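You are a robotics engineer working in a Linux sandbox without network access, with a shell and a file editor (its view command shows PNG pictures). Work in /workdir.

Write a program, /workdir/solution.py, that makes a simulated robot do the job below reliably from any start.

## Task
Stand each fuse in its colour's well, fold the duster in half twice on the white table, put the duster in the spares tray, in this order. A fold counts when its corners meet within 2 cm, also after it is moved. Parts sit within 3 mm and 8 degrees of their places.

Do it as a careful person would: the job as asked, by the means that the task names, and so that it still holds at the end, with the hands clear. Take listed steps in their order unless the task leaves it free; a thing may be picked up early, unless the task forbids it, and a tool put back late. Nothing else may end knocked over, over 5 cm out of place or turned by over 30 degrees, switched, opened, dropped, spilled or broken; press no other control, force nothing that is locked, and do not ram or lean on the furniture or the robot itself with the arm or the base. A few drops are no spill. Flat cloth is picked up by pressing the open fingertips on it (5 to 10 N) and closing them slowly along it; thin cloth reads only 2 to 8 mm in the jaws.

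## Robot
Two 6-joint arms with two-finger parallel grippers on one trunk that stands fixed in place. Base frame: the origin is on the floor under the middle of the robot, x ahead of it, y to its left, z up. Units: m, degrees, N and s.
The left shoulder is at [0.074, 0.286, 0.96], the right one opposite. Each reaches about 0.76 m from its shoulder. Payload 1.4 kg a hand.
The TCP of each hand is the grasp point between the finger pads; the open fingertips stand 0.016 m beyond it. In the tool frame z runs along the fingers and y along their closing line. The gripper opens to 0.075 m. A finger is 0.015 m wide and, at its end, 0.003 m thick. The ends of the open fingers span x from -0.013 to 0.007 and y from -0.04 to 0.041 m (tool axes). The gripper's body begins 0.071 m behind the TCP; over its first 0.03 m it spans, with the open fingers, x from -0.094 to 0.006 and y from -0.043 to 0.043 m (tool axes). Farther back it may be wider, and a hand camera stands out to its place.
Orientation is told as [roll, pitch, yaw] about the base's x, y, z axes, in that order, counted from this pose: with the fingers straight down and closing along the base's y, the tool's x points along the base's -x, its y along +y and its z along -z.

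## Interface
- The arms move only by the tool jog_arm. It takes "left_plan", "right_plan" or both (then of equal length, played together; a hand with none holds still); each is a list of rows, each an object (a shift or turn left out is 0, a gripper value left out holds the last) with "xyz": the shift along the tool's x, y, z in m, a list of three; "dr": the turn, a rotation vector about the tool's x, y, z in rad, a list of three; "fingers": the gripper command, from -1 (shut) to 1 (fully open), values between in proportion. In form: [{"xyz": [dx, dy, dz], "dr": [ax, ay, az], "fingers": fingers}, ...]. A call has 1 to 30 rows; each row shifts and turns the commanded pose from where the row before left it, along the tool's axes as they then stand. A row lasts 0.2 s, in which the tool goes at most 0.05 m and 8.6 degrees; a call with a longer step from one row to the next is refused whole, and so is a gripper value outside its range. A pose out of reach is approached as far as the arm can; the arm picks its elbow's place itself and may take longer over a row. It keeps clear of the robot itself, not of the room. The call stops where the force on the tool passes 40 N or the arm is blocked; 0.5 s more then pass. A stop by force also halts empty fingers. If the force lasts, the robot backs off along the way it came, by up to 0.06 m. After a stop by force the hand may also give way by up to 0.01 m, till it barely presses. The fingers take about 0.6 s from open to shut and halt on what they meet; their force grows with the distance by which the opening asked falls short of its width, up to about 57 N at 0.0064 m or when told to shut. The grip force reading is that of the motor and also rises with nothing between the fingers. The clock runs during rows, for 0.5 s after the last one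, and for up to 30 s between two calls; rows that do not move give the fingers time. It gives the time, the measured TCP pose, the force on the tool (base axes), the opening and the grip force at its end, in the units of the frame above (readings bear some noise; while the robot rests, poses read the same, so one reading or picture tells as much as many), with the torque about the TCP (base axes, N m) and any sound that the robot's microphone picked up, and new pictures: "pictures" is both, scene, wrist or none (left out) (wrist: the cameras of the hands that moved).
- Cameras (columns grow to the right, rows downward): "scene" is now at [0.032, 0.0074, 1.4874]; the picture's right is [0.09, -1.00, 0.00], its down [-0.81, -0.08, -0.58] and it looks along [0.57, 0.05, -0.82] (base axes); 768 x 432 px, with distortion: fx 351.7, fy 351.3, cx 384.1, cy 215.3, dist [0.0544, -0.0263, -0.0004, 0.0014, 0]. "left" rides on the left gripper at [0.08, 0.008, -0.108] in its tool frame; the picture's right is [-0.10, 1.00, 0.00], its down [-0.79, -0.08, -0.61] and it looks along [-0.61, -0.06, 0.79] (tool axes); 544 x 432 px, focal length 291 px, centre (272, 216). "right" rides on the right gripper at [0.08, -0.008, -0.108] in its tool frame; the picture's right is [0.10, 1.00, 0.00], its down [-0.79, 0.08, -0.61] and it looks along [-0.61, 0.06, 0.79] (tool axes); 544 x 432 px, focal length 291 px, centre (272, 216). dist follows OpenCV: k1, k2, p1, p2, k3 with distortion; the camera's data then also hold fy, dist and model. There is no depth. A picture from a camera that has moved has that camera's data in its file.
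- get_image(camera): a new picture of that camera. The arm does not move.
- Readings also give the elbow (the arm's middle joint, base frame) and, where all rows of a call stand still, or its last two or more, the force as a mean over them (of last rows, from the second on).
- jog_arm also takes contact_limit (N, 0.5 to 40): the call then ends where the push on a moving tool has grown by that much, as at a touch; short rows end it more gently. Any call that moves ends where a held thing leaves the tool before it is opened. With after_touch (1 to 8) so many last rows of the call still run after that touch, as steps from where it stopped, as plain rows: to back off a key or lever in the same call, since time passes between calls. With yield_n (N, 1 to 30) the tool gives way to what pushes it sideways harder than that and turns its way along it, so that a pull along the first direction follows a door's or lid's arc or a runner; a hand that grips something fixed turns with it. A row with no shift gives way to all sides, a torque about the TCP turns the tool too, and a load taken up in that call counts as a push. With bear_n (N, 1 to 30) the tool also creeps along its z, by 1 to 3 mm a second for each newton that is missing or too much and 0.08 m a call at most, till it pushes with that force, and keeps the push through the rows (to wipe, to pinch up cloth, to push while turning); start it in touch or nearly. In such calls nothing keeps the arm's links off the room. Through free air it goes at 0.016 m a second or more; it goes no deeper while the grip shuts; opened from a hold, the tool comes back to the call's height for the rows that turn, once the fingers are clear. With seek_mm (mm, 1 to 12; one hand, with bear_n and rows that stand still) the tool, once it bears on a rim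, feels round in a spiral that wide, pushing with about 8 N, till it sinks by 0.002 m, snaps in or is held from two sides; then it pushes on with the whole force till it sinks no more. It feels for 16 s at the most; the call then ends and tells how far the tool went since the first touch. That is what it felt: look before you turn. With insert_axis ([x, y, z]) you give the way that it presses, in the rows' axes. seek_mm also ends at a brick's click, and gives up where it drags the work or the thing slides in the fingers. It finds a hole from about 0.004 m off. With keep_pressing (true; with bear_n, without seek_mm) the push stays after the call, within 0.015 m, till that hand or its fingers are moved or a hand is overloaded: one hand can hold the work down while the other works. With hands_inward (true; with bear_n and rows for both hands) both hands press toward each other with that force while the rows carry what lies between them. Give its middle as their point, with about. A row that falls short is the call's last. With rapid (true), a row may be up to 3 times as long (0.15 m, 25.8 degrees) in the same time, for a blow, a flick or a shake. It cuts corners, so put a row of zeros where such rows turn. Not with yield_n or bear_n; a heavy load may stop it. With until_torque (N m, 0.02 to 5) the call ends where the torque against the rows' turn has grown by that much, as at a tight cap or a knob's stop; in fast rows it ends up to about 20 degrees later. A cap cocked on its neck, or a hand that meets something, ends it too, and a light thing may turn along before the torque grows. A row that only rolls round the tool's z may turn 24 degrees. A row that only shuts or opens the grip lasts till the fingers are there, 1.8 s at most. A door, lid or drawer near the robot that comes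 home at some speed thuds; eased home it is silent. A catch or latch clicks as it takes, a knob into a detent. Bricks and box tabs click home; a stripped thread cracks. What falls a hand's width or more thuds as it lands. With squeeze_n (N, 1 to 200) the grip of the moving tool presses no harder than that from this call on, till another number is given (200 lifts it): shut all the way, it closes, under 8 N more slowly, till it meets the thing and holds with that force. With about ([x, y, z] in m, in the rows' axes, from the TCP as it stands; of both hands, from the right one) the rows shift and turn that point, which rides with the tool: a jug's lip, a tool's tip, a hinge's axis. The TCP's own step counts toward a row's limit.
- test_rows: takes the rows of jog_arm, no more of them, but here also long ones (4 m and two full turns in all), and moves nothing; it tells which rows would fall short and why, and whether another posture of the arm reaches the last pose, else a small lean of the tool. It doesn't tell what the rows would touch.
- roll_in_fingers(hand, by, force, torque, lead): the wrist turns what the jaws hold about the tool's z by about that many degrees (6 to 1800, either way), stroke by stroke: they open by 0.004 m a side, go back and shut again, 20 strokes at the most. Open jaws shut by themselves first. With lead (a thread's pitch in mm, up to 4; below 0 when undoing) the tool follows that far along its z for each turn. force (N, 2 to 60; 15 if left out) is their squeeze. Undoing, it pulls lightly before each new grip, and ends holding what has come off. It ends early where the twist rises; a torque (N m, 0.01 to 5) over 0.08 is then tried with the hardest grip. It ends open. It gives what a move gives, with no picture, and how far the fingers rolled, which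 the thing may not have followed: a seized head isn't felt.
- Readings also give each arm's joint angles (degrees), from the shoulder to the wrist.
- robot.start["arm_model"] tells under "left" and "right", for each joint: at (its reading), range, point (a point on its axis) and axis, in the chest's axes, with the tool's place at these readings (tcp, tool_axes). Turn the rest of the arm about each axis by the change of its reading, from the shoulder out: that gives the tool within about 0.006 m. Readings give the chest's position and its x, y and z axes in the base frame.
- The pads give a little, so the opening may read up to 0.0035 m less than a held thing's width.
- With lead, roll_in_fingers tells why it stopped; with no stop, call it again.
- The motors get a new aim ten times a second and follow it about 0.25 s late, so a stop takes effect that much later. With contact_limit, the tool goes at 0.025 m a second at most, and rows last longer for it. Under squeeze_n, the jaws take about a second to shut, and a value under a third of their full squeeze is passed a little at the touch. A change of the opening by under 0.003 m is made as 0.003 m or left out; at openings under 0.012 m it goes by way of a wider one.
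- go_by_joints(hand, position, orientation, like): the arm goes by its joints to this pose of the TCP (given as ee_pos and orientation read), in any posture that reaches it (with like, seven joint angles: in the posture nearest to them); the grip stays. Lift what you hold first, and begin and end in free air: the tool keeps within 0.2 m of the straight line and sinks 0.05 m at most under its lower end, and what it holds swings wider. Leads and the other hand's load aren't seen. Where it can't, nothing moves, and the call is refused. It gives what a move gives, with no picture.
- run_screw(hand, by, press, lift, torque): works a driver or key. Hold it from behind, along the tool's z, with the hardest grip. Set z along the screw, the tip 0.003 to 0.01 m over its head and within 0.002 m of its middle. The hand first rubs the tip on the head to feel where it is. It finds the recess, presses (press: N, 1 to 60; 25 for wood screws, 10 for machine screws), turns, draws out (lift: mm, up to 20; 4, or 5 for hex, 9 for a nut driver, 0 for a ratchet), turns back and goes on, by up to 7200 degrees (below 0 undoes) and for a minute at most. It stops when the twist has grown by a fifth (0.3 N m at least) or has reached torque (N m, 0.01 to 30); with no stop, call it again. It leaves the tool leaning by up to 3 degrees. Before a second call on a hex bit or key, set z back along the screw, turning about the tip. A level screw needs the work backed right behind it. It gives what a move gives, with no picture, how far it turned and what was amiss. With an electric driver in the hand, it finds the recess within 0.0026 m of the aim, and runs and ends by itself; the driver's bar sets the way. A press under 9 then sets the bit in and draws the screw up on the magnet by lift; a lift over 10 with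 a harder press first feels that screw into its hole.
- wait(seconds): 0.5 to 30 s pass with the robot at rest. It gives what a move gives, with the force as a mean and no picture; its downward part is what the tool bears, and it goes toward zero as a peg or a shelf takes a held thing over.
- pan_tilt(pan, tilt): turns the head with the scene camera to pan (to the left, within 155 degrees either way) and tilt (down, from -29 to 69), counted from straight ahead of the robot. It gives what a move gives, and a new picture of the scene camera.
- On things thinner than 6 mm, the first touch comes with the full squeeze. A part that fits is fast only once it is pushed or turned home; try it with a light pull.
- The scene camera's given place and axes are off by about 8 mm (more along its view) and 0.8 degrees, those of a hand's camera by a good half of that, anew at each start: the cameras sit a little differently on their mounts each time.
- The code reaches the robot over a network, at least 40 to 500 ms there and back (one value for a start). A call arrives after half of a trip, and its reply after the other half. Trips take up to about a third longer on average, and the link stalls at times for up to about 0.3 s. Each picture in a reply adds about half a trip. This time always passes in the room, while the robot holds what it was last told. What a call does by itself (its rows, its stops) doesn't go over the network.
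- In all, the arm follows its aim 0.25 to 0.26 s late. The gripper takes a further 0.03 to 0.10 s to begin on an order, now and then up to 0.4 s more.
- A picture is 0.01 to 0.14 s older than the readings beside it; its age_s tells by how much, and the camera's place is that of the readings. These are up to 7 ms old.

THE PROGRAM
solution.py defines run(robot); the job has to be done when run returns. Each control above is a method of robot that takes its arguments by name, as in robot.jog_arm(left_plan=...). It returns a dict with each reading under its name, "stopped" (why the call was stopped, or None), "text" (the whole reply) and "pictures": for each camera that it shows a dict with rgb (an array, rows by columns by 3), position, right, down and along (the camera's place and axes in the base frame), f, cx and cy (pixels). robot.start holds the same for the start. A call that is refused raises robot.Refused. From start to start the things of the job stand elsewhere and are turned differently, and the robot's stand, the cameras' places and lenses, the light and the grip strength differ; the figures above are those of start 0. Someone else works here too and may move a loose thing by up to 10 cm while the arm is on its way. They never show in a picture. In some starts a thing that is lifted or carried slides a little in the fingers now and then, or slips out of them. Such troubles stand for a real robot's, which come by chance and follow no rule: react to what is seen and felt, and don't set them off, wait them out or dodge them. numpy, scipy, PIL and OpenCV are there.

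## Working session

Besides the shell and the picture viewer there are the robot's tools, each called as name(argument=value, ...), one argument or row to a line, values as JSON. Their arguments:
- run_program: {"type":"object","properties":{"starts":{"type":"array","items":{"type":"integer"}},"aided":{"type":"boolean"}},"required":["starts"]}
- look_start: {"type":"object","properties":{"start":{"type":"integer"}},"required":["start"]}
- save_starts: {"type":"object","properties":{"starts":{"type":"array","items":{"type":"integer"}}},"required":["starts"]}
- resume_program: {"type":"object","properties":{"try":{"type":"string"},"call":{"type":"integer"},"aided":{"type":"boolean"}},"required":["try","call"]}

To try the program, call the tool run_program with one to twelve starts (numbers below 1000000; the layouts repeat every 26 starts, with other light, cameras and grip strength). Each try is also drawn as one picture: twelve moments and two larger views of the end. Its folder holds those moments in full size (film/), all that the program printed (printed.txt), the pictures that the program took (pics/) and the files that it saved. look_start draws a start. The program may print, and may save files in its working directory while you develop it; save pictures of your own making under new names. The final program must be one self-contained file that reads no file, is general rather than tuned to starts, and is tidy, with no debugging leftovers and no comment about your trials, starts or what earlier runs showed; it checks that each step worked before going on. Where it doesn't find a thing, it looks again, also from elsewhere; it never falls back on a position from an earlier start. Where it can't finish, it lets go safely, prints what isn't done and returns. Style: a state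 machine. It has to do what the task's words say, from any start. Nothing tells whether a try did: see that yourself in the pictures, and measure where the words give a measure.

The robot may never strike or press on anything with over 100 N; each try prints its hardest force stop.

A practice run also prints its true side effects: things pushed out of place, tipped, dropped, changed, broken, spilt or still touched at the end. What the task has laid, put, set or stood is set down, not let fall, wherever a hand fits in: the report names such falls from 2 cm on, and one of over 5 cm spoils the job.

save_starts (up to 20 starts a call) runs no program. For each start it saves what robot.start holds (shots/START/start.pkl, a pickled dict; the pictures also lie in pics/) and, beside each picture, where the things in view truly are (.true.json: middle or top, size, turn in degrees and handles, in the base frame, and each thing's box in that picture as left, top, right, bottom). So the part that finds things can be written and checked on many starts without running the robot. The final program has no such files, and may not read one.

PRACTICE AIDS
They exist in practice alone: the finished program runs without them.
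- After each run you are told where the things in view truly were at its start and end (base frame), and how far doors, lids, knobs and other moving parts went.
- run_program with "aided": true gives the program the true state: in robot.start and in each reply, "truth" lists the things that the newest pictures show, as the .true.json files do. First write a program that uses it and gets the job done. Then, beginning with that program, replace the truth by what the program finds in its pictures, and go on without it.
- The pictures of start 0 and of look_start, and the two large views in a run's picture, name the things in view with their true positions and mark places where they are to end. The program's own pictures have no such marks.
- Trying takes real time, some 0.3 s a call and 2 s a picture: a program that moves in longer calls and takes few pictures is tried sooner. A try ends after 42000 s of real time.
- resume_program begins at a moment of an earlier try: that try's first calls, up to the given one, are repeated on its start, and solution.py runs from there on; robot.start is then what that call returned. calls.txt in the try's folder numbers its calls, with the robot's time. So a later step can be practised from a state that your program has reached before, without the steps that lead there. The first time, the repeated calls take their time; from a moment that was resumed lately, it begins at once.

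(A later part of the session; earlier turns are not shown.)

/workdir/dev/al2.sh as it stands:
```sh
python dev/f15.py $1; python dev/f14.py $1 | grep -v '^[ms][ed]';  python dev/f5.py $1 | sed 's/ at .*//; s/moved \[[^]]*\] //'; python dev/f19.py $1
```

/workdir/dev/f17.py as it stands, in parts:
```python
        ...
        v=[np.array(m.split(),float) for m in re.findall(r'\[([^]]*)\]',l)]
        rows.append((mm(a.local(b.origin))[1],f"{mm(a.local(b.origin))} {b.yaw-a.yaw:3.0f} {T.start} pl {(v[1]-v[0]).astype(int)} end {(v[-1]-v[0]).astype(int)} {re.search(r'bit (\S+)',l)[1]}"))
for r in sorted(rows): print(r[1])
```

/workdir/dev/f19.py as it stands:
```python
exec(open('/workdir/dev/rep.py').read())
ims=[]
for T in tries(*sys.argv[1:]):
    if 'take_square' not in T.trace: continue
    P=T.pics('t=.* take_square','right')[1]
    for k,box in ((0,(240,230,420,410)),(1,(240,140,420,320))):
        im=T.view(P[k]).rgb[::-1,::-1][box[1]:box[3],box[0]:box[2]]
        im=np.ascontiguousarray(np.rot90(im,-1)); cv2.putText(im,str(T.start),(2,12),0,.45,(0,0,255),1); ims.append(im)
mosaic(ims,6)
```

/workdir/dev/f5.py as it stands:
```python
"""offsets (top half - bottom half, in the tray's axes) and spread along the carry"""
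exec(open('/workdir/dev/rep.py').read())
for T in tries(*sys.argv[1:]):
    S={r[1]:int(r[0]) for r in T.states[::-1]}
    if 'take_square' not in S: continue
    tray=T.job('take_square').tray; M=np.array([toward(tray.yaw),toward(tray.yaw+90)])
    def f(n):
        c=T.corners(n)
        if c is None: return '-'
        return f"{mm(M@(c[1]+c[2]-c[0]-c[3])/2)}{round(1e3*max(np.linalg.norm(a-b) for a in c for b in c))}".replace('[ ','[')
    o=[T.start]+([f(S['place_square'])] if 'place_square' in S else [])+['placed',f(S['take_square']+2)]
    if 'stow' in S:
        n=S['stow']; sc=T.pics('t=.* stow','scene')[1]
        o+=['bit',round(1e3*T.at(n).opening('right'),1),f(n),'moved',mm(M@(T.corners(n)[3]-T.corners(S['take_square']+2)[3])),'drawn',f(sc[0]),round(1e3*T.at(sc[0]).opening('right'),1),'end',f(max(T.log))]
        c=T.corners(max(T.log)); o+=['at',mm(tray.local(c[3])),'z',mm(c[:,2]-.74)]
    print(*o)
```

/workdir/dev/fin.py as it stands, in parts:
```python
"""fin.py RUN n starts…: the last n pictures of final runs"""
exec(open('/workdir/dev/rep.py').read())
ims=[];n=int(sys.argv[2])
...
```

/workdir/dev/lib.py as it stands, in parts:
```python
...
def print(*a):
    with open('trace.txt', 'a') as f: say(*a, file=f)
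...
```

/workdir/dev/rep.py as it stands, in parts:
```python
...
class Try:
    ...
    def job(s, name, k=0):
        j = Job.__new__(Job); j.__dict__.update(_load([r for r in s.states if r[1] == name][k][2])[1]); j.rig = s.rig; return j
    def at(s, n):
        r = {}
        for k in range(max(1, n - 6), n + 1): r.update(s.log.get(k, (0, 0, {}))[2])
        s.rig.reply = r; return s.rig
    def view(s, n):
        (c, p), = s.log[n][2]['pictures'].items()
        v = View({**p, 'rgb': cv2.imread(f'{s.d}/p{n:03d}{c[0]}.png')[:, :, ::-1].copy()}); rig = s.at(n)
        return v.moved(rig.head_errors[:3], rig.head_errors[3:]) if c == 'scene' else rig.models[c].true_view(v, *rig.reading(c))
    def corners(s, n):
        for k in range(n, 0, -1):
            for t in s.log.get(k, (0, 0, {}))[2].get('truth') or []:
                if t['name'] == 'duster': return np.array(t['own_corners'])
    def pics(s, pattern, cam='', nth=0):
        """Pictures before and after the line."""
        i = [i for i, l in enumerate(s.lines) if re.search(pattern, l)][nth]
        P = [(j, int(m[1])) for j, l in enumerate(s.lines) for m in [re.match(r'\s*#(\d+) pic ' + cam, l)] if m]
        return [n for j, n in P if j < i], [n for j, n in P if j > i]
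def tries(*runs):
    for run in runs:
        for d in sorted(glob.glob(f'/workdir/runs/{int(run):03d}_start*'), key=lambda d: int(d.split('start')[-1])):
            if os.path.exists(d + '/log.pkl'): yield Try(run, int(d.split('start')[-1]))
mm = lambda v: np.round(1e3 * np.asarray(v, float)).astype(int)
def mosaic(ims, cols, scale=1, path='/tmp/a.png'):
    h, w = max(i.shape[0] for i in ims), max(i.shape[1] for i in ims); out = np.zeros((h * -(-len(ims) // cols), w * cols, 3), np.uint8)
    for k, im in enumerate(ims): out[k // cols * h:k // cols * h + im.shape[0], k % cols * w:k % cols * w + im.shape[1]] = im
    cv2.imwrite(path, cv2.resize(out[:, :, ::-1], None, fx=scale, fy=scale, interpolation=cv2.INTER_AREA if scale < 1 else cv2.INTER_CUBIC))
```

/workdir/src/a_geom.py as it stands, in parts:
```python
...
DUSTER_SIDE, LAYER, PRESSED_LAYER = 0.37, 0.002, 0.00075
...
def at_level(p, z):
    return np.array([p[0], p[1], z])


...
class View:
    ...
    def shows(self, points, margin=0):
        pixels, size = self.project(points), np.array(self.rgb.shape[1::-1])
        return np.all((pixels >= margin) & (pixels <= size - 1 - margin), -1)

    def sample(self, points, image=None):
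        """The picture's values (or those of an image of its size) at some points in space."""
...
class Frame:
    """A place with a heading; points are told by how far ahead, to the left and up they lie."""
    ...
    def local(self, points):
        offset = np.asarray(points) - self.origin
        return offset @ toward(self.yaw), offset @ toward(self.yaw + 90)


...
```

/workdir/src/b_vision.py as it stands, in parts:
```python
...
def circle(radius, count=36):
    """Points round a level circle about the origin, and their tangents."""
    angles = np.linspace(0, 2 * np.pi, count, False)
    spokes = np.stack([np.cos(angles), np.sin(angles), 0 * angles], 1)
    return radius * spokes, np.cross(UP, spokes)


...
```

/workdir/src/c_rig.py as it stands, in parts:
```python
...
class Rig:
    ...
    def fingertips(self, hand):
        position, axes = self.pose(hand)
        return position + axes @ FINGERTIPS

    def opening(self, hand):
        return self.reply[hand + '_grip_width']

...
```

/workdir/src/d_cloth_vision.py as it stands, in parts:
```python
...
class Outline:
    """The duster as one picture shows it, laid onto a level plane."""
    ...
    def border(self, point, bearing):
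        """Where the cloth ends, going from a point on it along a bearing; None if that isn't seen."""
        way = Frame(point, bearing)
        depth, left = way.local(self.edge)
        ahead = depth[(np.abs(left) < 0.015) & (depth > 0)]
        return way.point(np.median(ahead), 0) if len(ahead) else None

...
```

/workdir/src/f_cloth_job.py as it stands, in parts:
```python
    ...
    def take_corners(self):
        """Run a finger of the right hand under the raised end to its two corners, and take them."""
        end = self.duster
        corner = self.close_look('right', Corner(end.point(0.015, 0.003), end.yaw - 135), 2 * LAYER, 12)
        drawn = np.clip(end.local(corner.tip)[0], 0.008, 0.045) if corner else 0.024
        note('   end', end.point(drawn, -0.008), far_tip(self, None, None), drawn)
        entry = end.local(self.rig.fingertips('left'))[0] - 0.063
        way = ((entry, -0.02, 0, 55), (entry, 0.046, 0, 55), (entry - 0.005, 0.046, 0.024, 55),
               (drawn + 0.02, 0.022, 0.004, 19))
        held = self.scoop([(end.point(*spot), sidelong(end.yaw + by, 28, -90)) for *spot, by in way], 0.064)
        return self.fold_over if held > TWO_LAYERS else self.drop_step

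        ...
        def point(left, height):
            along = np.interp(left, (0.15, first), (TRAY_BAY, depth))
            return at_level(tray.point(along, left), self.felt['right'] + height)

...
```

run_program(
  starts=[1067,1071,1075,1080,1095,1098,1103,1110,1122,1126,1130,1137],
  aided=true,
)

```text
start 1067: the program ran to its end; ended at 307 s after 172 calls; force stops 0; side effects: none; picture: runs/080_start1067/film.png
truly, at the start (base frame, m): green spare fuse middle [0.306, -0.33, 0.769], turned -76.0 degrees; red spare fuse middle [0.301, -0.127, 0.769], turned -52.0 degrees; blue spare fuse middle [0.342, -0.467, 0.769], turned -68.0 degrees; yellow spare fuse middle [0.304, -0.233, 0.769], turned -93.0 degrees; white spare fuse middle [0.323, -0.42, 0.769], turned -92.0 degrees; duster middle [0.469, 0.184, 0.762], its own corners [[0.407, 0.269, 0.741], [0.392, 0.139, 0.768], [0.453, 0.082, 0.741], [0.573, 0.306, 0.741]], 29% lying open; white table top [0.533, -0.021, 0.74], turned -81.0 degrees; spares tray top [0.574, -0.318, 0.744], turned -81.0 degrees; spares tray middle [0.544, -0.323, 0.755], turned -81.0 degrees
truly, at the end (base frame, m): green spare fuse middle [0.306, -0.33, 0.769], turned -76.0 degrees; red spare fuse middle [0.301, -0.127, 0.769], turned -52.0 degrees; blue spare fuse middle [0.342, -0.467, 0.769], turned -68.0 degrees; yellow spare fuse middle [0.304, -0.233, 0.769], turned -93.0 degrees; white spare fuse middle [0.323, -0.42, 0.769], turned -92.0 degrees; duster middle [0.569, -0.335, 0.749], its own corners [[0.491, -0.24, 0.75], [0.497, -0.236, 0.75], [0.494, -0.241, 0.756], [0.491, -0.239, 0.749]], 26% lying open; white table top [0.533, -0.021, 0.74], turned -81.0 degrees;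 spares tray top [0.574, -0.318, 0.744], turned -81.0 degrees; spares tray middle [0.544, -0.323, 0.755], turned -81.0 degrees
Not done: stand the fuses in their wells

start 1071: the program ran to its end; ended at 315 s after 176 calls; force stops 0; side effects: none; picture: runs/080_start1071/film.png
truly, at the start (base frame, m): green spare fuse middle [0.278, -0.343, 0.769], turned -86.0 degrees; red spare fuse middle [0.401, -0.155, 0.769], turned -119.0 degrees; blue spare fuse middle [0.302, -0.462, 0.769], turned -82.0 degrees; yellow spare fuse middle [0.286, -0.249, 0.769], turned -69.0 degrees; white spare fuse middle [0.277, -0.414, 0.769], turned -82.0 degrees; duster middle [0.454, 0.16, 0.762], its own corners [[0.396, 0.248, 0.741], [0.374, 0.119, 0.768], [0.433, 0.059, 0.741], [0.563, 0.277, 0.741]], 29% lying open; white table top [0.508, -0.048, 0.74], turned -84.0 degrees; spares tray top [0.534, -0.346, 0.744], turned -84.0 degrees; spares tray middle [0.503, -0.35, 0.755], turned -84.0 degrees
truly, at the end (base frame, m): green spare fuse middle [0.278, -0.343, 0.769], turned -86.0 degrees; red spare fuse middle [0.401, -0.155, 0.769], turned -119.0 degrees; blue spare fuse middle [0.302, -0.462, 0.769], turned -82.0 degrees; yellow spare fuse middle [0.286, -0.249, 0.769], turned -69.0 degrees; white spare fuse middle [0.277, -0.414, 0.769], turned -82.0 degrees; duster middle [0.531, -0.363, 0.749], its own corners [[0.441, -0.272, 0.751], [0.438, -0.288, 0.748], [0.437, -0.3, 0.75], [0.444, -0.27, 0.745]], 26% lying open; white table top [0.508, -0.048, 0.74], turned -84.0 degrees; spares tray top [0.534, -0.346, 0.744], turned -84.0 degrees; spares tray middle [0.503, -0.35, 0.755], turned -84.0 degrees
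Not done: stand the fuses in their wells

start 1075: the program ran to its end; ended at 391 s after 201 calls; force stops 0; side effects: none; picture: runs/080_start1075/film.png
truly, at the start (base frame, m): green spare fuse middle [0.271, -0.331, 0.769], turned -81.0 degrees; red spare fuse middle [0.283, -0.128, 0.769], turned -116.0 degrees; blue spare fuse middle [0.303, -0.453, 0.769], turned -103.0 degrees; yellow spare fuse middle [0.26, -0.198, 0.769], turned -113.0 degrees; white spare fuse middle [0.3, -0.408, 0.769], turned -74.0 degrees; duster middle [0.437, 0.182, 0.762], its own corners [[0.376, 0.267, 0.741], [0.359, 0.138, 0.768], [0.42, 0.08, 0.741], [0.542, 0.303, 0.741]], 29% lying open; white table top [0.5, -0.024, 0.74], turned -82.0 degrees; spares tray top [0.538, -0.321, 0.744], turned -82.0 degrees; spares tray middle [0.507, -0.326, 0.755], turned -82.0 degrees
truly, at the end (base frame, m): green spare fuse middle [0.271, -0.331, 0.769], turned -81.0 degrees; red spare fuse middle [0.283, -0.128, 0.769], turned -116.0 degrees; blue spare fuse middle [0.303, -0.453, 0.769], turned -103.0 degrees; yellow spare fuse middle [0.26, -0.198, 0.769], turned -113.0 degrees; white spare fuse middle [0.3, -0.408, 0.769], turned -74.0 degrees; duster middle [0.535, -0.333, 0.749], its own corners [[0.435, -0.259, 0.747], [0.443, -0.257, 0.748], [0.444, -0.26, 0.75], [0.436, -0.26, 0.745]], 26% lying open; white table top [0.5, -0.024, 0.74], turned -82.0 degrees; spares tray top [0.538, -0.321, 0.744], turned -82.0 degrees; spares tray middle [0.507, -0.326, 0.755], turned -82.0 degrees
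Not done: stand the fuses in their wells

start 1080: the program ran to its end; ended at 378 s after 179 calls; force stops 0; side effects: none; picture: runs/080_start1080/film.png
truly, at the start (base frame, m): green spare fuse middle [0.334, -0.312, 0.769], turned -83.0 degrees; red spare fuse middle [0.346, -0.11, 0.769], turned -68.0 degrees; blue spare fuse middle [0.347, -0.473, 0.769], turned -62.0 degrees; yellow spare fuse middle [0.302, -0.183, 0.769], turned -58.0 degrees; white spare fuse middle [0.328, -0.248, 0.769], turned -64.0 degrees; duster middle [0.449, 0.201, 0.762], its own corners [[0.383, 0.283, 0.741], [0.373, 0.154, 0.768], [0.437, 0.098, 0.741], [0.548, 0.327, 0.741]], 29% lying open; white table top [0.521, -0.001, 0.74], turned -79.0 degrees; spares tray top [0.574, -0.296, 0.744], turned -79.0 degrees; spares tray middle [0.543, -0.302, 0.755], turned -79.0 degrees
truly, at the end (base frame, m): green spare fuse middle [0.334, -0.312, 0.769], turned -83.0 degrees; red spare fuse middle [0.346, -0.11, 0.769], turned -68.0 degrees; blue spare fuse middle [0.347, -0.473, 0.769], turned -62.0 degrees; yellow spare fuse middle [0.302, -0.183, 0.769], turned -58.0 degrees; white spare fuse middle [0.328, -0.248, 0.769], turned -64.0 degrees; duster middle [0.567, -0.313, 0.749], its own corners [[0.475, -0.224, 0.746], [0.483, -0.235, 0.748], [0.48, -0.237, 0.755], [0.48, -0.224, 0.745]], 26% lying open; white table top [0.521, -0.001, 0.74], turned -79.0 degrees; spares tray top [0.574, -0.296, 0.744], turned -79.0 degrees; spares tray middle [0.543, -0.302, 0.755], turned -79.0 degrees
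Not done: stand the fuses in their wells

start 1095: the program ran to its end; ended at 310 s after 174 calls; force stops 0; side effects: none; picture: runs/080_start1095/film.png
truly, at the start (base frame, m): green spare fuse middle [0.298, -0.284, 0.769], turned -94.0 degrees; red spare fuse middle [0.269, -0.168, 0.769], turned -86.0 degrees; blue spare fuse middle [0.311, -0.423, 0.769], turned -100.0 degrees; yellow spare fuse middle [0.285, -0.218, 0.769], turned -92.0 degrees; white spare fuse middle [0.3, -0.333, 0.769], turned -75.0 degrees; duster middle [0.479, 0.199, 0.762], its own corners [[0.423, 0.288, 0.741], [0.398, 0.16, 0.768], [0.455, 0.098, 0.741], [0.592, 0.312, 0.741]], 29% lying open; white table top [0.527, -0.01, 0.74], turned -86.0 degrees; spares tray top [0.545, -0.31, 0.744], turned -86.0 degrees; spares tray middle [0.514, -0.312, 0.755], turned -86.0 degrees
truly, at the end (base frame, m): green spare fuse middle [0.298, -0.284, 0.769], turned -94.0 degrees; red spare fuse middle [0.269, -0.168, 0.769], turned -86.0 degrees; blue spare fuse middle [0.311, -0.423, 0.769], turned -100.0 degrees; yellow spare fuse middle [0.285, -0.218, 0.769], turned -92.0 degrees; white spare fuse middle [0.3, -0.333, 0.769], turned -75.0 degrees; duster middle [0.538, -0.318, 0.75], its own corners [[0.451, -0.229, 0.747], [0.457, -0.227, 0.748], [0.457, -0.228, 0.75], [0.449, -0.236, 0.747]], 26% lying open; white table top [0.527, -0.01, 0.74], turned -86.0 degrees; spares tray top [0.545, -0.31, 0.744], turned -86.0 degrees; spares tray middle [0.514, -0.312, 0.755], turned -86.0 degrees
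Not done: stand the fuses in their wells

start 1098: the program ran to its end; ended at 317 s after 177 calls; force stops 0; side effects: none; picture: runs/080_start1098/film.png
truly, at the start (base frame, m): green spare fuse middle [0.244, -0.33, 0.769], turned -75.0 degrees; red spare fuse middle [0.279, -0.18, 0.769], turned -113.0 degrees; blue spare fuse middle [0.249, -0.452, 0.769], turned -67.0 degrees; yellow spare fuse middle [0.251, -0.22, 0.769], turned -80.0 degrees; white spare fuse middle [0.25, -0.405, 0.769], turned -85.0 degrees; duster middle [0.451, 0.155, 0.762], its own corners [[0.396, 0.244, 0.741], [0.37, 0.117, 0.768], [0.426, 0.054, 0.741], [0.565, 0.267, 0.741]], 29% lying open; white table top [0.497, -0.055, 0.74], turned -86.0 degrees; spares tray top [0.511, -0.355, 0.744], turned -86.0 degrees; spares tray middle [0.48, -0.357, 0.755], turned -86.0 degrees
truly, at the end (base frame, m): green spare fuse middle [0.244, -0.33, 0.769], turned -75.0 degrees; red spare fuse middle [0.279, -0.18, 0.769], turned -113.0 degrees; blue spare fuse middle [0.249, -0.452, 0.769], turned -67.0 degrees; yellow spare fuse middle [0.251, -0.22, 0.769], turned -80.0 degrees; white spare fuse middle [0.25, -0.405, 0.769], turned -85.0 degrees; duster middle [0.51, -0.361, 0.749], its own corners [[0.411, -0.284, 0.746], [0.419, -0.284, 0.748], [0.416, -0.284, 0.749], [0.414, -0.283, 0.745]], 26% lying open; white table top [0.497, -0.055, 0.74], turned -86.0 degrees; spares tray top [0.511, -0.355, 0.744], turned -86.0 degrees; spares tray middle [0.48, -0.357, 0.755], turned -86.0 degrees
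Not done: stand the fuses in their wells

start 1103: the program ran to its end; ended at 302 s after 176 calls; force stops 0; side effects: none; picture: runs/080_start1103/film.png
truly, at the start (base frame, m): green spare fuse middle [0.34, -0.308, 0.769], turned -90.0 degrees; red spare fuse middle [0.375, -0.114, 0.769], turned -90.0 degrees; blue spare fuse middle [0.396, -0.472, 0.769], turned -76.0 degrees; yellow spare fuse middle [0.33, -0.229, 0.769], turned -88.0 degrees; white spare fuse middle [0.348, -0.383, 0.769], turned -77.0 degrees; duster middle [0.446, 0.207, 0.762], its own corners [[0.376, 0.285, 0.741], [0.373, 0.155, 0.768], [0.44, 0.104, 0.741], [0.538, 0.338, 0.741]], 29% lying open; white table top [0.529, 0.009, 0.74], turned -76.0 degrees; spares tray top [0.597, -0.283, 0.744], turned -76.0 degrees; spares tray middle [0.567, -0.291, 0.755], turned -76.0 degrees
truly, at the end (base frame, m): green spare fuse middle [0.34, -0.308, 0.769], turned -90.0 degrees; red spare fuse middle [0.375, -0.114, 0.769], turned -90.0 degrees; blue spare fuse middle [0.396, -0.472, 0.769], turned -76.0 degrees; yellow spare fuse middle [0.33, -0.229, 0.769], turned -88.0 degrees; white spare fuse middle [0.348, -0.383, 0.769], turned -77.0 degrees; duster middle [0.594, -0.297, 0.749], its own corners [[0.517, -0.207, 0.747], [0.512, -0.204, 0.748], [0.512, -0.207, 0.755], [0.514, -0.206, 0.745]], 25% lying open; white table top [0.529, 0.009, 0.74], turned -76.0 degrees; spares tray top [0.597, -0.283, 0.744], turned -76.0 degrees; spares tray middle [0.567, -0.291, 0.755], turned -76.0 degrees
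Not done: stand the fuses in their wells

start 1110: the program ran to its end; ended at 318 s after 187 calls; force stops 0; side effects: none; picture: runs/080_start1110/film.png
truly, at the start (base frame, m): green spare fuse middle [0.299, -0.283, 0.769], turned -80.0 degrees; red spare fuse middle [0.252, -0.119, 0.769], turned -88.0 degrees; blue spare fuse middle [0.326, -0.393, 0.769], turned -78.0 degrees; yellow spare fuse middle [0.278, -0.201, 0.769], turned -99.0 degrees; white spare fuse middle [0.311, -0.342, 0.769], turned -83.0 degrees; duster middle [0.422, 0.238, 0.762], its own corners [[0.356, 0.319, 0.741], [0.347, 0.189, 0.768], [0.411, 0.135, 0.741], [0.52, 0.364, 0.741]], 29% lying open; white table top [0.496, 0.036, 0.74], turned -79.0 degrees; spares tray top [0.551, -0.259, 0.744], turned -79.0 degrees; spares tray middle [0.521, -0.265, 0.755], turned -79.0 degrees
truly, at the end (base frame, m): green spare fuse middle [0.299, -0.283, 0.769], turned -80.0 degrees; red spare fuse middle [0.252, -0.119, 0.769], turned -88.0 degrees; blue spare fuse middle [0.326, -0.393, 0.769], turned -78.0 degrees; yellow spare fuse middle [0.278, -0.201, 0.769], turned -99.0 degrees; white spare fuse middle [0.311, -0.342, 0.769], turned -83.0 degrees; duster middle [0.55, -0.275, 0.75], its own corners [[0.445, -0.211, 0.747], [0.451, -0.21, 0.748], [0.447, -0.212, 0.755], [0.445, -0.21, 0.745]], 26% lying open; white table top [0.496, 0.036, 0.74], turned -79.0 degrees; spares tray top [0.551, -0.259, 0.744], turned -79.0 degrees; spares tray middle [0.521, -0.265, 0.755], turned -79.0 degrees
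Not done: stand the fuses in their wells

start 1122: the program ran to its end; ended at 409 s after 198 calls; force stops 0; side effects: none; picture: runs/080_start1122/film.png
truly, at the start (base frame, m): green spare fuse middle [0.323, -0.283, 0.769], turned -110.0 degrees; red spare fuse middle [0.284, -0.19, 0.769], turned -66.0 degrees; blue spare fuse middle [0.373, -0.461, 0.769], turned -56.0 degrees; yellow spare fuse middle [0.292, -0.111, 0.769], turned -104.0 degrees; white spare fuse middle [0.33, -0.337, 0.769], turned -80.0 degrees; duster middle [0.428, 0.215, 0.762], its own corners [[0.36, 0.296, 0.741], [0.353, 0.166, 0.768], [0.418, 0.112, 0.741], [0.524, 0.343, 0.741]], 29% lying open; white table top [0.504, 0.015, 0.74], turned -78.0 degrees; spares tray top [0.563, -0.28, 0.744], turned -78.0 degrees; spares tray middle [0.532, -0.286, 0.755], turned -78.0 degrees
truly, at the end (base frame, m): green spare fuse middle [0.323, -0.283, 0.769], turned -110.0 degrees; red spare fuse middle [0.284, -0.19, 0.769], turned -66.0 degrees; blue spare fuse middle [0.373, -0.461, 0.769], turned -56.0 degrees; yellow spare fuse middle [0.292, -0.111, 0.769], turned -104.0 degrees; white spare fuse middle [0.33, -0.337, 0.769], turned -80.0 degrees; duster middle [0.559, -0.295, 0.749], its own corners [[0.472, -0.197, 0.749], [0.482, -0.216, 0.748], [0.479, -0.217, 0.758], [0.472, -0.197, 0.745]], 27% lying open; white table top [0.504, 0.015, 0.74], turned -78.0 degrees; spares tray top [0.563, -0.28, 0.744], turned -78.0 degrees; spares tray middle [0.532, -0.286, 0.755], turned -78.0 degrees
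Not done: stand the fuses in their wells

start 1126: the program ran to its end; ended at 335 s after 174 calls; force stops 0; side effects: none; picture: runs/080_start1126/film.png
truly, at the start (base frame, m): green spare fuse middle [0.317, -0.218, 0.769], turned -60.0 degrees; red spare fuse middle [0.285, -0.092, 0.769], turned -85.0 degrees; blue spare fuse middle [0.364, -0.336, 0.769], turned -61.0 degrees; yellow spare fuse middle [0.292, -0.139, 0.769], turned -83.0 degrees; white spare fuse middle [0.337, -0.283, 0.769], turned -91.0 degrees; duster middle [0.402, 0.316, 0.762], its own corners [[0.329, 0.391, 0.741], [0.331, 0.261, 0.768], [0.4, 0.212, 0.741], [0.488, 0.45, 0.741]], 29% lying open; white table top [0.493, 0.121, 0.74], turned -74.0 degrees; spares tray top [0.575, -0.167, 0.744], turned -74.0 degrees; spares tray middle [0.545, -0.176, 0.755], turned -74.0 degrees
truly, at the end (base frame, m): green spare fuse middle [0.317, -0.218, 0.769], turned -60.0 degrees; red spare fuse middle [0.285, -0.092, 0.769], turned -85.0 degrees; blue spare fuse middle [0.364, -0.336, 0.769], turned -61.0 degrees; yellow spare fuse middle [0.292, -0.139, 0.769], turned -83.0 degrees; white spare fuse middle [0.337, -0.283, 0.769], turned -91.0 degrees; duster middle [0.571, -0.175, 0.749], its own corners [[0.472, -0.106, 0.746], [0.471, -0.105, 0.748], [0.471, -0.105, 0.749], [0.47, -0.108, 0.745]], 26% lying open; white table top [0.493, 0.121, 0.74], turned -74.0 degrees; spares tray top [0.575, -0.167, 0.744], turned -74.0 degrees; spares tray middle [0.545, -0.176, 0.755], turned -74.0 degrees
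Not done: stand the fuses in their wells

start 1130: the program ran to its end; ended at 372 s after 174 calls; force stops 0; side effects: none; picture: runs/080_start1130/film.png
truly, at the start (base frame, m): green spare fuse middle [0.278, -0.248, 0.769], turned -93.0 degrees; red spare fuse middle [0.289, -0.133, 0.769], turned -97.0 degrees; blue spare fuse middle [0.327, -0.425, 0.769], turned -71.0 degrees; yellow spare fuse middle [0.294, -0.201, 0.769], turned -89.0 degrees; white spare fuse middle [0.289, -0.311, 0.769], turned -88.0 degrees; duster middle [0.431, 0.251, 0.762], its own corners [[0.367, 0.334, 0.741], [0.355, 0.205, 0.768], [0.417, 0.148, 0.741], [0.533, 0.374, 0.741]], 29% lying open; white table top [0.499, 0.047, 0.74], turned -80.0 degrees; spares tray top [0.545, -0.249, 0.744], turned -80.0 degrees; spares tray middle [0.514, -0.254, 0.755], turned -80.0 degrees
truly, at the end (base frame, m): green spare fuse middle [0.278, -0.248, 0.769], turned -93.0 degrees; red spare fuse middle [0.289, -0.133, 0.769], turned -97.0 degrees; blue spare fuse middle [0.327, -0.425, 0.769], turned -71.0 degrees; yellow spare fuse middle [0.294, -0.201, 0.769], turned -89.0 degrees; white spare fuse middle [0.289, -0.311, 0.769], turned -88.0 degrees; duster middle [0.545, -0.261, 0.749], its own corners [[0.442, -0.194, 0.746], [0.445, -0.191, 0.747], [0.445, -0.195, 0.754], [0.443, -0.193, 0.745]], 26% lying open; white table top [0.499, 0.047, 0.74], turned -80.0 degrees; spares tray top [0.545, -0.249, 0.744], turned -80.0 degrees; spares tray middle [0.514, -0.254, 0.755], turned -80.0 degrees
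Not done: stand the fuses in their wells

start 1137: the program ran to its end; ended at 325 s after 173 calls; force stops 0; side effects: none; picture: runs/080_start1137/film.png
truly, at the start (base frame, m): green spare fuse middle [0.291, -0.306, 0.769], turned -87.0 degrees; red spare fuse middle [0.353, -0.138, 0.769], turned -96.0 degrees; blue spare fuse middle [0.422, -0.507, 0.769], turned -84.0 degrees; yellow spare fuse middle [0.283, -0.181, 0.769], turned -100.0 degrees; white spare fuse middle [0.318, -0.396, 0.769], turned -75.0 degrees; duster middle [0.466, 0.178, 0.762], its own corners [[0.407, 0.265, 0.741], [0.388, 0.136, 0.768], [0.448, 0.077, 0.741], [0.573, 0.297, 0.741]], 29% lying open; white table top [0.525, -0.028, 0.74], turned -83.0 degrees; spares tray top [0.558, -0.326, 0.744], turned -83.0 degrees; spares tray middle [0.527, -0.33, 0.755], turned -83.0 degrees
truly, at the end (base frame, m): green spare fuse middle [0.291, -0.306, 0.769], turned -87.0 degrees; red spare fuse middle [0.353, -0.138, 0.769], turned -96.0 degrees; blue spare fuse middle [0.422, -0.507, 0.769], turned -84.0 degrees; yellow spare fuse middle [0.283, -0.181, 0.769], turned -100.0 degrees; white spare fuse middle [0.318, -0.396, 0.769], turned -75.0 degrees; duster middle [0.553, -0.339, 0.749], its own corners [[0.474, -0.241, 0.747], [0.485, -0.246, 0.748], [0.484, -0.245, 0.75], [0.474, -0.242, 0.745]], 26% lying open; white table top [0.525, -0.028, 0.74], turned -83.0 degrees; spares tray top [0.558, -0.326, 0.744], turned -83.0 degrees; spares tray middle [0.527, -0.33, 0.755], turned -83.0 degrees
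Not done: stand the fuses in their wells
```

```bash
cd /workdir; sh dev/al2.sh 79
```

```text
 0-3        | 1-2     |start k| widths L M R| close above| L tip-c3   | c0-tip      | R tip-c2    | c1-tip     | span top
start c | bot-stack | tip-bot    | inset  | top-tip | slid   | fin    | 0-3    | 1-2    | z spreadTraceback (most recent call last):
  File "/workdir/dev/f14.py", line 19, in <module>
    if (R[:,1]==k).any(): print('mean',np.round(R[R[:,1]==k,2:].mean(0)).astype(int)); print('sd  ',np.round(R[R[:,1]==k,2:].std(0)).astype(int))
        ~^^^^^
IndexError: too many indices for array: array is 1-dimensional, but 2 were indexed
Traceback (most recent call last):
  File "/workdir/dev/f19.py", line 9, in <module>
    mosaic(ims,6)
    ~~~~~~^^^^^^^
  File "<string>", line 37, in mosaic
ValueError: max() iterable argument is empty
```

```bash
cd /workdir; sh dev/al2.sh 80
```

```text
 0-3        | 1-2     |start k| widths L M R| close above| L tip-c3   | c0-tip      | R tip-c2    | c1-tip     | span top
-10   4   9 |   8  -1 | 1080 0 | 197 191 189 | 189 191 |   1  -9  20 |  26   3  20 |   8  10  24 |  15  -4   9 | 351 18
 -9   5  21 |   7   2 | 1098 0 | 184 185 185 | 178 185 |   1  -5  23 |  26   5  15 |  12  16  29 |   8 -10   5 | 347 22
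 -5   3   6 |   3   4 | 1071 0 | 187 190 189 | 178 188 |  18  -7  20 |  17   5  19 |  15  15  19 |  10  -2  18 | 345 11
 -2   1  10 |   6   3 | 1130 0 | 187 187 187 | 178 186 |   5 -18  24 |  32  12  16 |   0  14  28 |  21  -5   8 | 340 12
 -2   4   6 |   6   2 | 1137 0 | 192 191 192 | 179 191 |  31 -14  21 |   8   8  22 |  28  12  17 | -10  -4  16 | 347 11
 -1   2   9 |   6   5 | 1075 2 | 190 191 190 | 181 189 |  44 -21  14 |   6  15  19 |  17  17  23 |   9   1  15 | 335 13
 -1   4   5 |   8   3 | 1067 0 | 190 188 192 | 176 187 |  26 -15  10 |   5  11  18 |  18  11  29 |   1  -2   4 | 344 15
 -1   4  10 |   8   2 | 1122 2 | 191 190 191 | 182 190 |  33 -19  24 |   7  13  15 |  18   7  28 |   3   0   4 | 345 13
  0  -1   8 |  13   2 | 1110 1 | 189 190 191 | 181 189 |  10 -18  19 |  30   9  20 |   9  11  25 |  13  -6   4 | 344 16
  9  -1   5 |   3   4 | 1103 0 | 191 188 189 | 179 188 |  44 -26  23 |   2  18  19 |  31   5  24 |   4   9  16 | 341 15
 20 -10  23 |   0  12 | 1095 0 | 188 188 187 | 181 186 |  37 -20  10 |  -8   0  22 |  22  13  25 |   0   1  10 | 337 36
 23  -3  20 |   1   5 | 1126 0 | 188 188 187 | 178 184 |  33 -18  19 |   4   1   5 |  15  10  23 |   4  -4  11 | 345 21
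start c | bot-stack | tip-bot    | inset  | top-tip | slid   | fin    | 0-3    | 1-2    | z spread
 1103 0 |   4   3 |  38 -45  22 |  34  39 | -47  57 |  -7  12 |  -2  -1 |   2   0 |  -1   0 |  8  7
 1126 0 |   7  -8 |  34 -32  17 |  37  23 | -41  34 |  -7   1 |   0   1 |   4   1 |   0  -4 |  7  7
 1130 0 |  10 -13 |  22 -25  23 |  21  12 | -21  24 |  -2   0 |   3  -2 |  -3   1 |   1   4 | 10 10
 1110 0 |   2 -15 |  30 -26  23 |  16  11 | -24  21 |   0   0 |   6  -5 |  -2  -2 |   4   1 | 10 11
 1095 0 |  -3 -15 |  45 -23  16 |  34  16 | -40  27 |  -3   2 |   8   2 |   4   8 |  -1  -8 |  5 15
 1122 0 |  -4  -5 |  37 -42  23 |  26  25 | -29  35 |   0   1 |   8  -8 |  -2   3 |   3  -2 | 12 15
 1080 0 |  11 -17 |  20 -36  22 |  22  14 | -20  23 |  -1   0 |   2 -13 | -11   3 |   3   2 |  8 17
 1137 0 | -25 -16 |  49 -34   9 |  41  14 | -42  21 |  -3   0 |   9 -13 |  -3   1 |   1  -3 |  7 19
 1067 0 |  -3  -9 |  35 -46  16 |  22  23 | -38  30 |  -2   1 |  -1 -16 |  -2   2 |   3  -6 | 13 22
 1075 0 |   1  -7 |  33 -44  19 |  22  13 | -28  34 |  -1  -1 |   6  -9 |  -2   1 |   1  11 | 20 24
 1098 0 |   7 -15 |  28 -20  27 |  25   5 | -31  20 |   0   0 |  -3   0 | -21  16 |   1  -3 |  8 27
 1071 1 |   0  -8 |  30 -45  14 |  36   1 | -50  36 | -14  16 |  -6 -26 |  -4   0 |   1  12 |  7 33
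1067 [ 1 -16]22 placed [-2 -14]18 bit 3.3 [-1 -13]18 drawn [5 0]8 3.3 end [5 0]8
1071 [-1 -26]33 placed [-6 -25]33 bit 12.2 [-7 -24]32 drawn [-8 -22]31 3.5 end [-7 -22]31
1075 [7 -8]24 placed [6 -8]22 bit 8.9 [6 -8]21 drawn [8 -1]10 8.6 end [8 0]10
1080 [ 2 -13]17 placed [ 2 -13]17 bit 12.3 [ 1 -12]17 drawn [ 1 -14]18 12.3 end [ 2 -13]17
1095 [8 3]15 placed [9 1]15 bit 6.0 [8 1]13 drawn [7 3]11 6.0 end [7 5]12
1098 [-3 -1]27 placed [-3  1]28 bit 7.2 [-3  1]27 drawn [4 -1]7 7.0 end [5 -1]8
1103 [-2 -1]7 placed [-2  0]7 bit 6.3 [-2  0]7 drawn [-4  0]10 6.3 end [-3  2]10
1110 [7 -4]11 placed [7 -4]11 bit 8.4 [7 -4]11 drawn [4 -3]11 8.1 end [4 -1]10
1122 [9 -7]15 placed [8 -7]15 bit 3.4 [8 -8]14 drawn [ 5 -16]20 3.4 end [ 5 -21]25
1126 [0 1]7 placed [0 1]8 bit 6.0 [1 1]8 drawn [1 2]5 6.0 end [1 2]5
1130 [3 -2]10 placed [3 -2]10 bit 5.8 [4 -2]10 drawn [3 0]10 5.6 end [3 0]9
1137 [10 -13]19 placed [ 9 -10]16 bit 7.6 [9 -9]16 drawn [11 -4]12 3.6 end [10 -5]12
```

View /tmp/a.png

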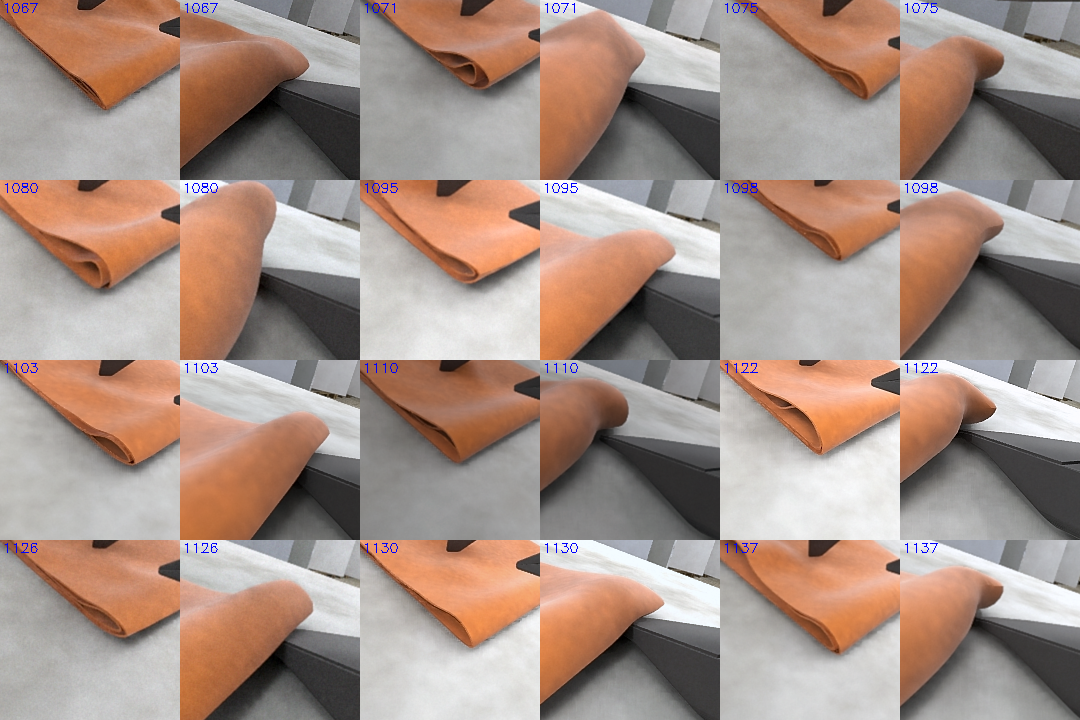

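```bash
cd /workdir; sed -n '1,/^class Pinch/p' src/d_cloth_vision.py; cat > /tmp/r.py <<'E'
exec(open('/workdir/dev/rep.py').read())
ims=[]
for T in list(tries(75,77,80))[::3]:
    a,b=T.pics('landed','left'); n=a[-1]; v=T.view(n); rig=T.at(n); j=T.job('fold_over')
    yaw=float(re.search(r'stack \[[^]]*\] (\S+)',T.trace)[1])
    F=Frame(at_level(rig.fingertips('left'),j.felt['left']+2*LAYER),yaw)
    d,l=np.meshgrid(np.arange(.08,-.2,-.001),np.arange(.1,-.1,-.001),indexing='ij')
    P=F.point(d[...,None],l[...,None]); im=v.sample(P)*v.shows(P)[...,None].astype(np.uint8); cv2.circle(im,(100,80),3,(0,0,255),-1); cv2.line(im,(54,0),(54,280),(0,255,0),1)
    cv2.putText(im,f'{T.start}',(3,22),0,0.6,(255,0,0),2); ims.append(im)
mosaic(ims,6,1)
E
python /tmp/r.py
```

```text
# ------------------------------------------------------------------------------------ the duster

class Corner:
    """A square corner of the duster's outline: its tip, the way that it points, and how plain it is."""

    def __init__(self, tip, bearing, plainness=1.0):
        self.tip, self.bearing, self.plainness = np.asarray(tip, float), float(bearing), plainness

    def inside(self, depth):
        return self.tip - depth * toward(self.bearing)


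class Outline:
    """The duster as one picture shows it, laid onto a level plane."""

    def __init__(self, view, middle, half=0.45, cell=0.0015):
        self.plan = Plan(middle, half, cell)
        self.rgb, self.seen = view.sample(self.plan.points), view.shows(self.plan.points, 2)
        red, _, blue = np.moveaxis(view.rgb.astype(np.float32), 2, 0)
        orange = ndimage.binary_dilation(colour_masks(view.rgb)['orange'] & (blue < 0.7 * red))
        warmth = view.sample(self.plan.points, (red - blue) * orange) * self.seen
        plain = cv2.dilate(warmth, np.ones((7, 7), np.uint8))
        labels, _ = ndimage.label((warmth > 0.5 * plain) & (warmth > 25))
        sizes = np.bincount(labels.ravel(), warmth.ravel() ** 2, minlength=2)[1:]
        self.mask = ndimage.binary_fill_holes(labels == 1 + sizes.argmax())
        self.area = self.mask.sum() * cell ** 2
        rims = cv2.findContours(self.mask.astype(np.uint8), cv2.RETR_EXTERNAL, cv2.CHAIN_APPROX_NONE)[0]
        cells = rims[0][:, 0] if rims else np.zeros((0, 2), int)
        self.rim = self.plan.point(cells)
        self.edge = self.rim[ndimage.binary_erosion(self.seen, iterations=3)[cells[:, 1], cells[:, 0]]]

    def corners(self, side=0.03):
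        """The places where two straight edges of this length meet squarely, the plainest first."""
        count, found = int(side / self.plan.cell), []
        if len(self.rim) < 6 * count:
            return found
        before, after = np.roll(self.rim, count, 0) - self.rim, np.roll(self.rim, -count, 0) - self.rim
        bend = np.arctan2(np.cross(before, after)[:, 2], (before * after).sum(1)) % (2 * np.pi)
        for index in np.nonzero((bend == ndimage.minimum_filter1d(bend, count, mode='wrap'))
                                & (bend < 2.2))[0]:
            lines = []
            for way in (-1, 1):
                points = self.rim[(index + way * np.arange(3, count + 1)) % len(self.rim), :2]
                _, spread, axes = np.linalg.svd(points - points.mean(0), full_matrices=False)
                along = axes[0] * np.sign(axes[0] @ (points[-1] - points[0]))
                lines.append((points.mean(0), along, spread[1] / np.sqrt(len(points))))
            (first, one, rough), (second, other, rougher) = lines
            angle = np.degrees(np.arccos(np.clip(one @ other, -1, 1)))
            if abs(angle - 90) < 35:
                tip = first + one * np.linalg.solve(np.array([one, -other]).T, second - first)[0]
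                tip = at_level(tip, self.rim[0, 2])
                misfit = np.array([(angle - 90) / 20, rough / 0.0012, rougher / 0.0012,
                                   gap(tip, self.rim[index]) / 0.006])
                found.append(Corner(tip, heading(-one - other), np.exp(-0.5 * misfit @ misfit)))
        return sorted(found, key=lambda corner: -corner.plainness)

    def plainest_pair(self):
        """The two plainest corners that may share an edge and that the hands get at, or None."""
        pairs = [dict(zip(HANDS, sorted(pair, key=lambda corner: -corner.tip[1])))
                 for pair in itertools.combinations(self.corners(), 2)
                 if gap(pair[0].tip, pair[1].tip) < DUSTER_SIDE + 0.03]
        pairs = [pair for pair in pairs
                 if all(abs(heading(pair[hand].tip - ARM_BASE[hand])) < 62 for hand in HANDS)]
        return max(pairs, default=None, key=lambda pair: np.prod([c.plainness for c in pair.values()]))

    def square_corner(self, guess, play=0):
        """The corner near a guess and turned from it by no more than play (degrees), or None."""
        fits = [self.fitted(Corner(guess.tip, guess.bearing + by)) for by in range(-play, play + 1, 3)]
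        return max(filter(None, fits), default=None,
                   key=lambda corner: corner.plainness - 0.005 * abs(corner.bearing - guess.bearing))

    def fitted(self, guess, reach=0.045):
        """The corner near a guess, as its two edges place it, even if its tip is bent; or None."""
        rim = self.edge[np.linalg.norm(flat(self.edge - guess.tip), axis=1) < reach]
        if len(rim) < 20:
            return None
        tip = rim[np.argmax(rim @ toward(guess.bearing))]
        normals, scatters, lengths = (toward(guess.bearing + 45), toward(guess.bearing - 45)), [], []
        for _ in range(2):
            for normal, along in (normals, normals[::-1]):
                out, back = (self.edge - tip) @ normal, (tip - self.edge) @ along
                edge = out[(back > 0.008) & (back < 0.032) & (np.abs(out) < 0.014)]
                if len(edge) < 0.012 / self.plan.cell:
                    return None
                shift = np.median(edge)
                tip = tip + shift * normal
                scatters.append(np.median(np.abs(edge - shift)))
                lengths.append(np.exp(-((out - shift)[(back > 0) & (back < 0.07)] / 0.003) ** 2).sum())
        plainness = sum(lengths[2:]) * self.plan.cell / 0.14
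        return Corner(tip, guess.bearing, plainness) if max(scatters[2:]) < 0.003 else None

    def farthest(self, bearing):
        return Corner(self.rim[np.argmax(self.rim @ toward(bearing))], bearing)

    def border(self, point, bearing):
        """Where the cloth ends, going from a point on it along a bearing; None if that isn't seen."""
        way = Frame(point, bearing)
        depth, left = way.local(self.edge)
        ahead = depth[(np.abs(left) < 0.015) & (depth > 0)]
        return way.point(np.median(ahead), 0) if len(ahead) else None

    def across(self, point, bearing):
        """How long the cloth is along a bearing, through a point on it; None if that isn't seen."""
        ends = [self.border(point, bearing + by) for by in (0, 180)]
        return None if any(end is None for end in ends) else gap(*ends)

    def left_end(self, yaw):
        """The near left corner of a strip that is turned near to a yaw, as its edges place it."""
        tip = Frame(self.farthest(yaw + 135).tip, yaw)
        points = [self.border(tip.point(depth, left), yaw + by) for depth, left, by in (
            (0.045, -0.04, 90), (0.15, -0.04, 90), (0.04, -0.11, 180), (0.04, -0.03, 180))]
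        if any(point is None for point in points):
            return tip
        yaw = (heading(points[1] - points[0]) + heading(points[3] - points[2]) - 90) / 2
        end = Frame((points[0] + points[1]) / 2, yaw)
        return Frame(end.point(end.local(points[3])[0], 0), yaw)

    def box(self, yaw):
        """The rectangle that fits, turned near to a yaw: its near right corner, depth and width."""
        yaw += wrapped(cv2.minAreaRect(self.rim[:, :2].astype(np.float32))[2] - yaw, 90)
        middle = Frame(self.plan.points[self.mask].mean(0), yaw)
        local = middle.local(self.rim)
        (near, far), (right, left) = [
            [np.median(out[(way * out > 0) & (np.abs(along) <= 0.7 * np.abs(along).max())])
             for way in (-1, 1)] for out, along in (local, local[::-1])]
        return Frame(middle.point(near, right), yaw), far - near, left - right


def jaws(point, axes, opening, rise):
    """The point between the fingertips, and their axes, where the lower one is over a point."""
    return point + axes[:, 1] * (opening + 0.0046) / 2 + rise * UP, axes


class Pinch:
```

View /tmp/a.png

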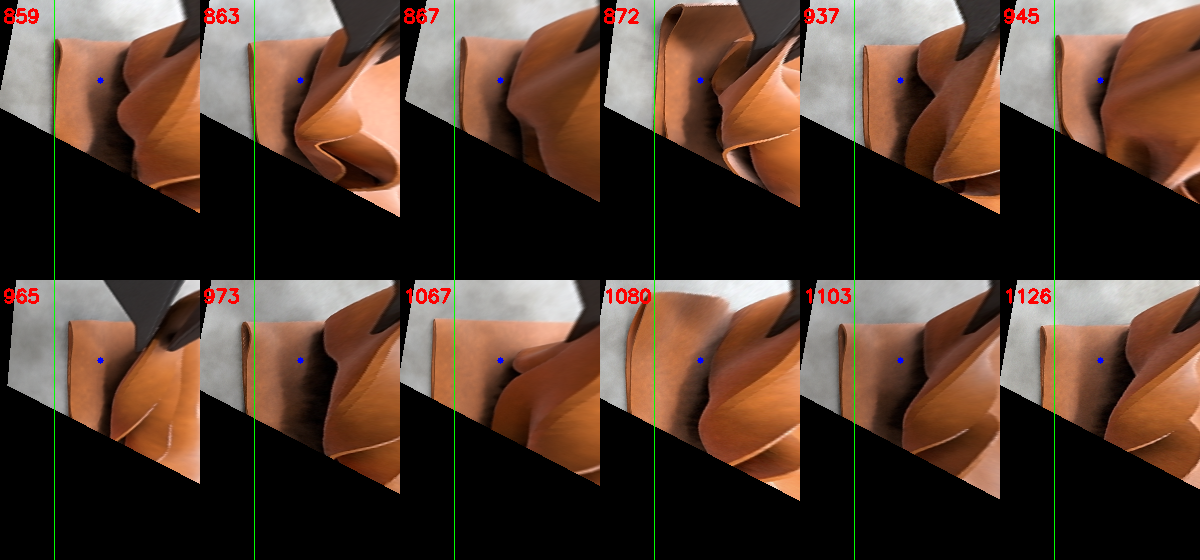

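```bash
cd /workdir; cat > dev/f21.py <<'E'
exec(open('/workdir/dev/rep.py').read())
R=[]
for T in tries(*sys.argv[1:]):
  try:
    n=T.pics('landed','left')[0][-1]; v=T.view(n); rig=T.at(n); j=T.job('fold_over')
    yaw=float(re.search(r'stack \[[^]]*\] (\S+)',T.trace)[1])
    F=Frame(at_level(rig.fingertips('left'),j.felt['left']+2*LAYER),yaw); z=rig.fingertips('left')[2]-j.felt['left']; rt=F.local(rig.fingertips('right')); op=rig.opening('left')
    o=Outline(v,F.origin,.12,.001); b=o.border(F.point(-.005,0),yaw+90); f=o.border(F.point(0,F.local(b)[1]-.02),yaw)
    off=lambda c: np.array(Frame((c[0]+c[3])/2,yaw).local((c[1]+c[2])/2))
    c1=T.corners(T.pics('landed','scene')[1][0]); c2=T.corners(max(T.log))
    R.append((F.local(b)[1],f'{T.start} edge {mm(F.local(b)[1])} far {mm(F.local(f)[0]) if f is not None else 0} z {mm(z)} jaw {op*1e3:.1f} right {mm(rt)} table {mm(off(c1))} end {mm(off(c2))}'))
  except Exception as e: print(T.start,repr(e))
for r in sorted(R): print(r[1])
E
python dev/f21.py 75 77 80
```

```text
862 TypeError("unsupported operand type(s) for -: 'NoneType' and 'float'")
965 TypeError("unsupported operand type(s) for -: 'NoneType' and 'float'")
1122 TypeError("unsupported operand type(s) for -: 'NoneType' and 'float'")
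948 edge 0 far 6 z 29 jaw 9.8 right [-108    5] table [ 5 -1] end [6 1]
937 edge 37 far 35 z 34 jaw 5.8 right [-108    6] table [ 7 27] end [16 28]
867 edge 41 far 43 z 33 jaw 4.1 right [-108   11] table [-5  0] end [ 0 23]
870 edge 43 far 40 z 28 jaw 6.2 right [-109    5] table [3 2] end [3 4]
945 edge 43 far 44 z 33 jaw 4.4 right [-105   11] table [ -6 -10] end [-4 15]
872 edge 44 far 72 z 29 jaw 3.5 right [-93  13] table [-27 -17] end [-19  10]
861 edge 46 far 36 z 27 jaw 6.5 right [-109    9] table [5 9] end [4 5]
859 edge 47 far 41 z 30 jaw 4.5 right [-108    9] table [ 0 -2] end [3 3]
1095 edge 47 far 32 z 31 jaw 4.7 right [-107   14] table [8 2] end [8 4]
877 edge 48 far 39 z 35 jaw 4.1 right [-111    9] table [8 0] end [15 10]
976 edge 49 far 45 z 31 jaw 4.2 right [-113    6] table [ 1 13] end [ 3 12]
981 edge 50 far 36 z 29 jaw 6.7 right [-107    8] table [10 -9] end [11 -3]
863 edge 50 far 39 z 26 jaw 6.2 right [-107    7] table [ 8 -1] end [4 2]
940 edge 50 far 36 z 32 jaw 4.6 right [-104   11] table [ 2 -2] end [3 7]
954 edge 52 far 45 z 33 jaw 4.0 right [-111    5] table [-2  1] end [-1  7]
970 edge 52 far 35 z 32 jaw 4.6 right [-106    7] table [ 6 -7] end [11 10]
864 edge 53 far 33 z 29 jaw 5.8 right [-110   11] table [6 4] end [12  9]
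1130 edge 53 far 42 z 32 jaw 4.1 right [-108   19] table [ 3 -2] end [3 0]
967 edge 54 far 34 z 26 jaw 4.3 right [-108    5] table [ 3 -6] end [5 1]
866 edge 54 far 35 z 34 jaw 5.9 right [-103    8] table [5 3] end [0 0]
973 edge 58 far 38 z 33 jaw 6.0 right [-103   11] table [-18 -11] end [-21   1]
1110 edge 58 far 40 z 35 jaw 2.9 right [-110   14] table [ 6 -5] end [ 4 -2]
876 edge 59 far 39 z 32 jaw 6.2 right [-113    6] table [ 8 -3] end [6 1]
869 edge 59 far 34 z 31 jaw 4.8 right [-102   10] table [-2 -1] end [-3 -1]
1126 edge 60 far 35 z 34 jaw 6.0 right [-106   16] table [0 1] end [0 2]
1103 edge 61 far 36 z 29 jaw 5.9 right [-102   12] table [-2 -1] end [-3  2]
942 edge 62 far 25 z 29 jaw 6.4 right [-108   10] table [ 6 -7] end [12  2]
1075 edge 67 far 36 z 31 jaw 5.9 right [-110   20] table [ 6 -9] end [ 8 -1]
1067 edge 68 far 41 z 32 jaw 4.1 right [-108   21] table [ -1 -16] end [5 0]
1137 edge 69 far 43 z 26 jaw 4.2 right [-108   17] table [  9 -13] end [10 -5]
1098 edge 70 far 33 z 30 jaw 4.1 right [-108   17] table [-3  0] end [ 5 -2]
1080 edge 74 far 57 z 30 jaw 3.9 right [-110   19] table [  2 -13] end [  2 -13]
1071 edge 79 far 41 z 27 jaw 4.4 right [-103   18] table [ -6 -26] end [-11 -21]
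```

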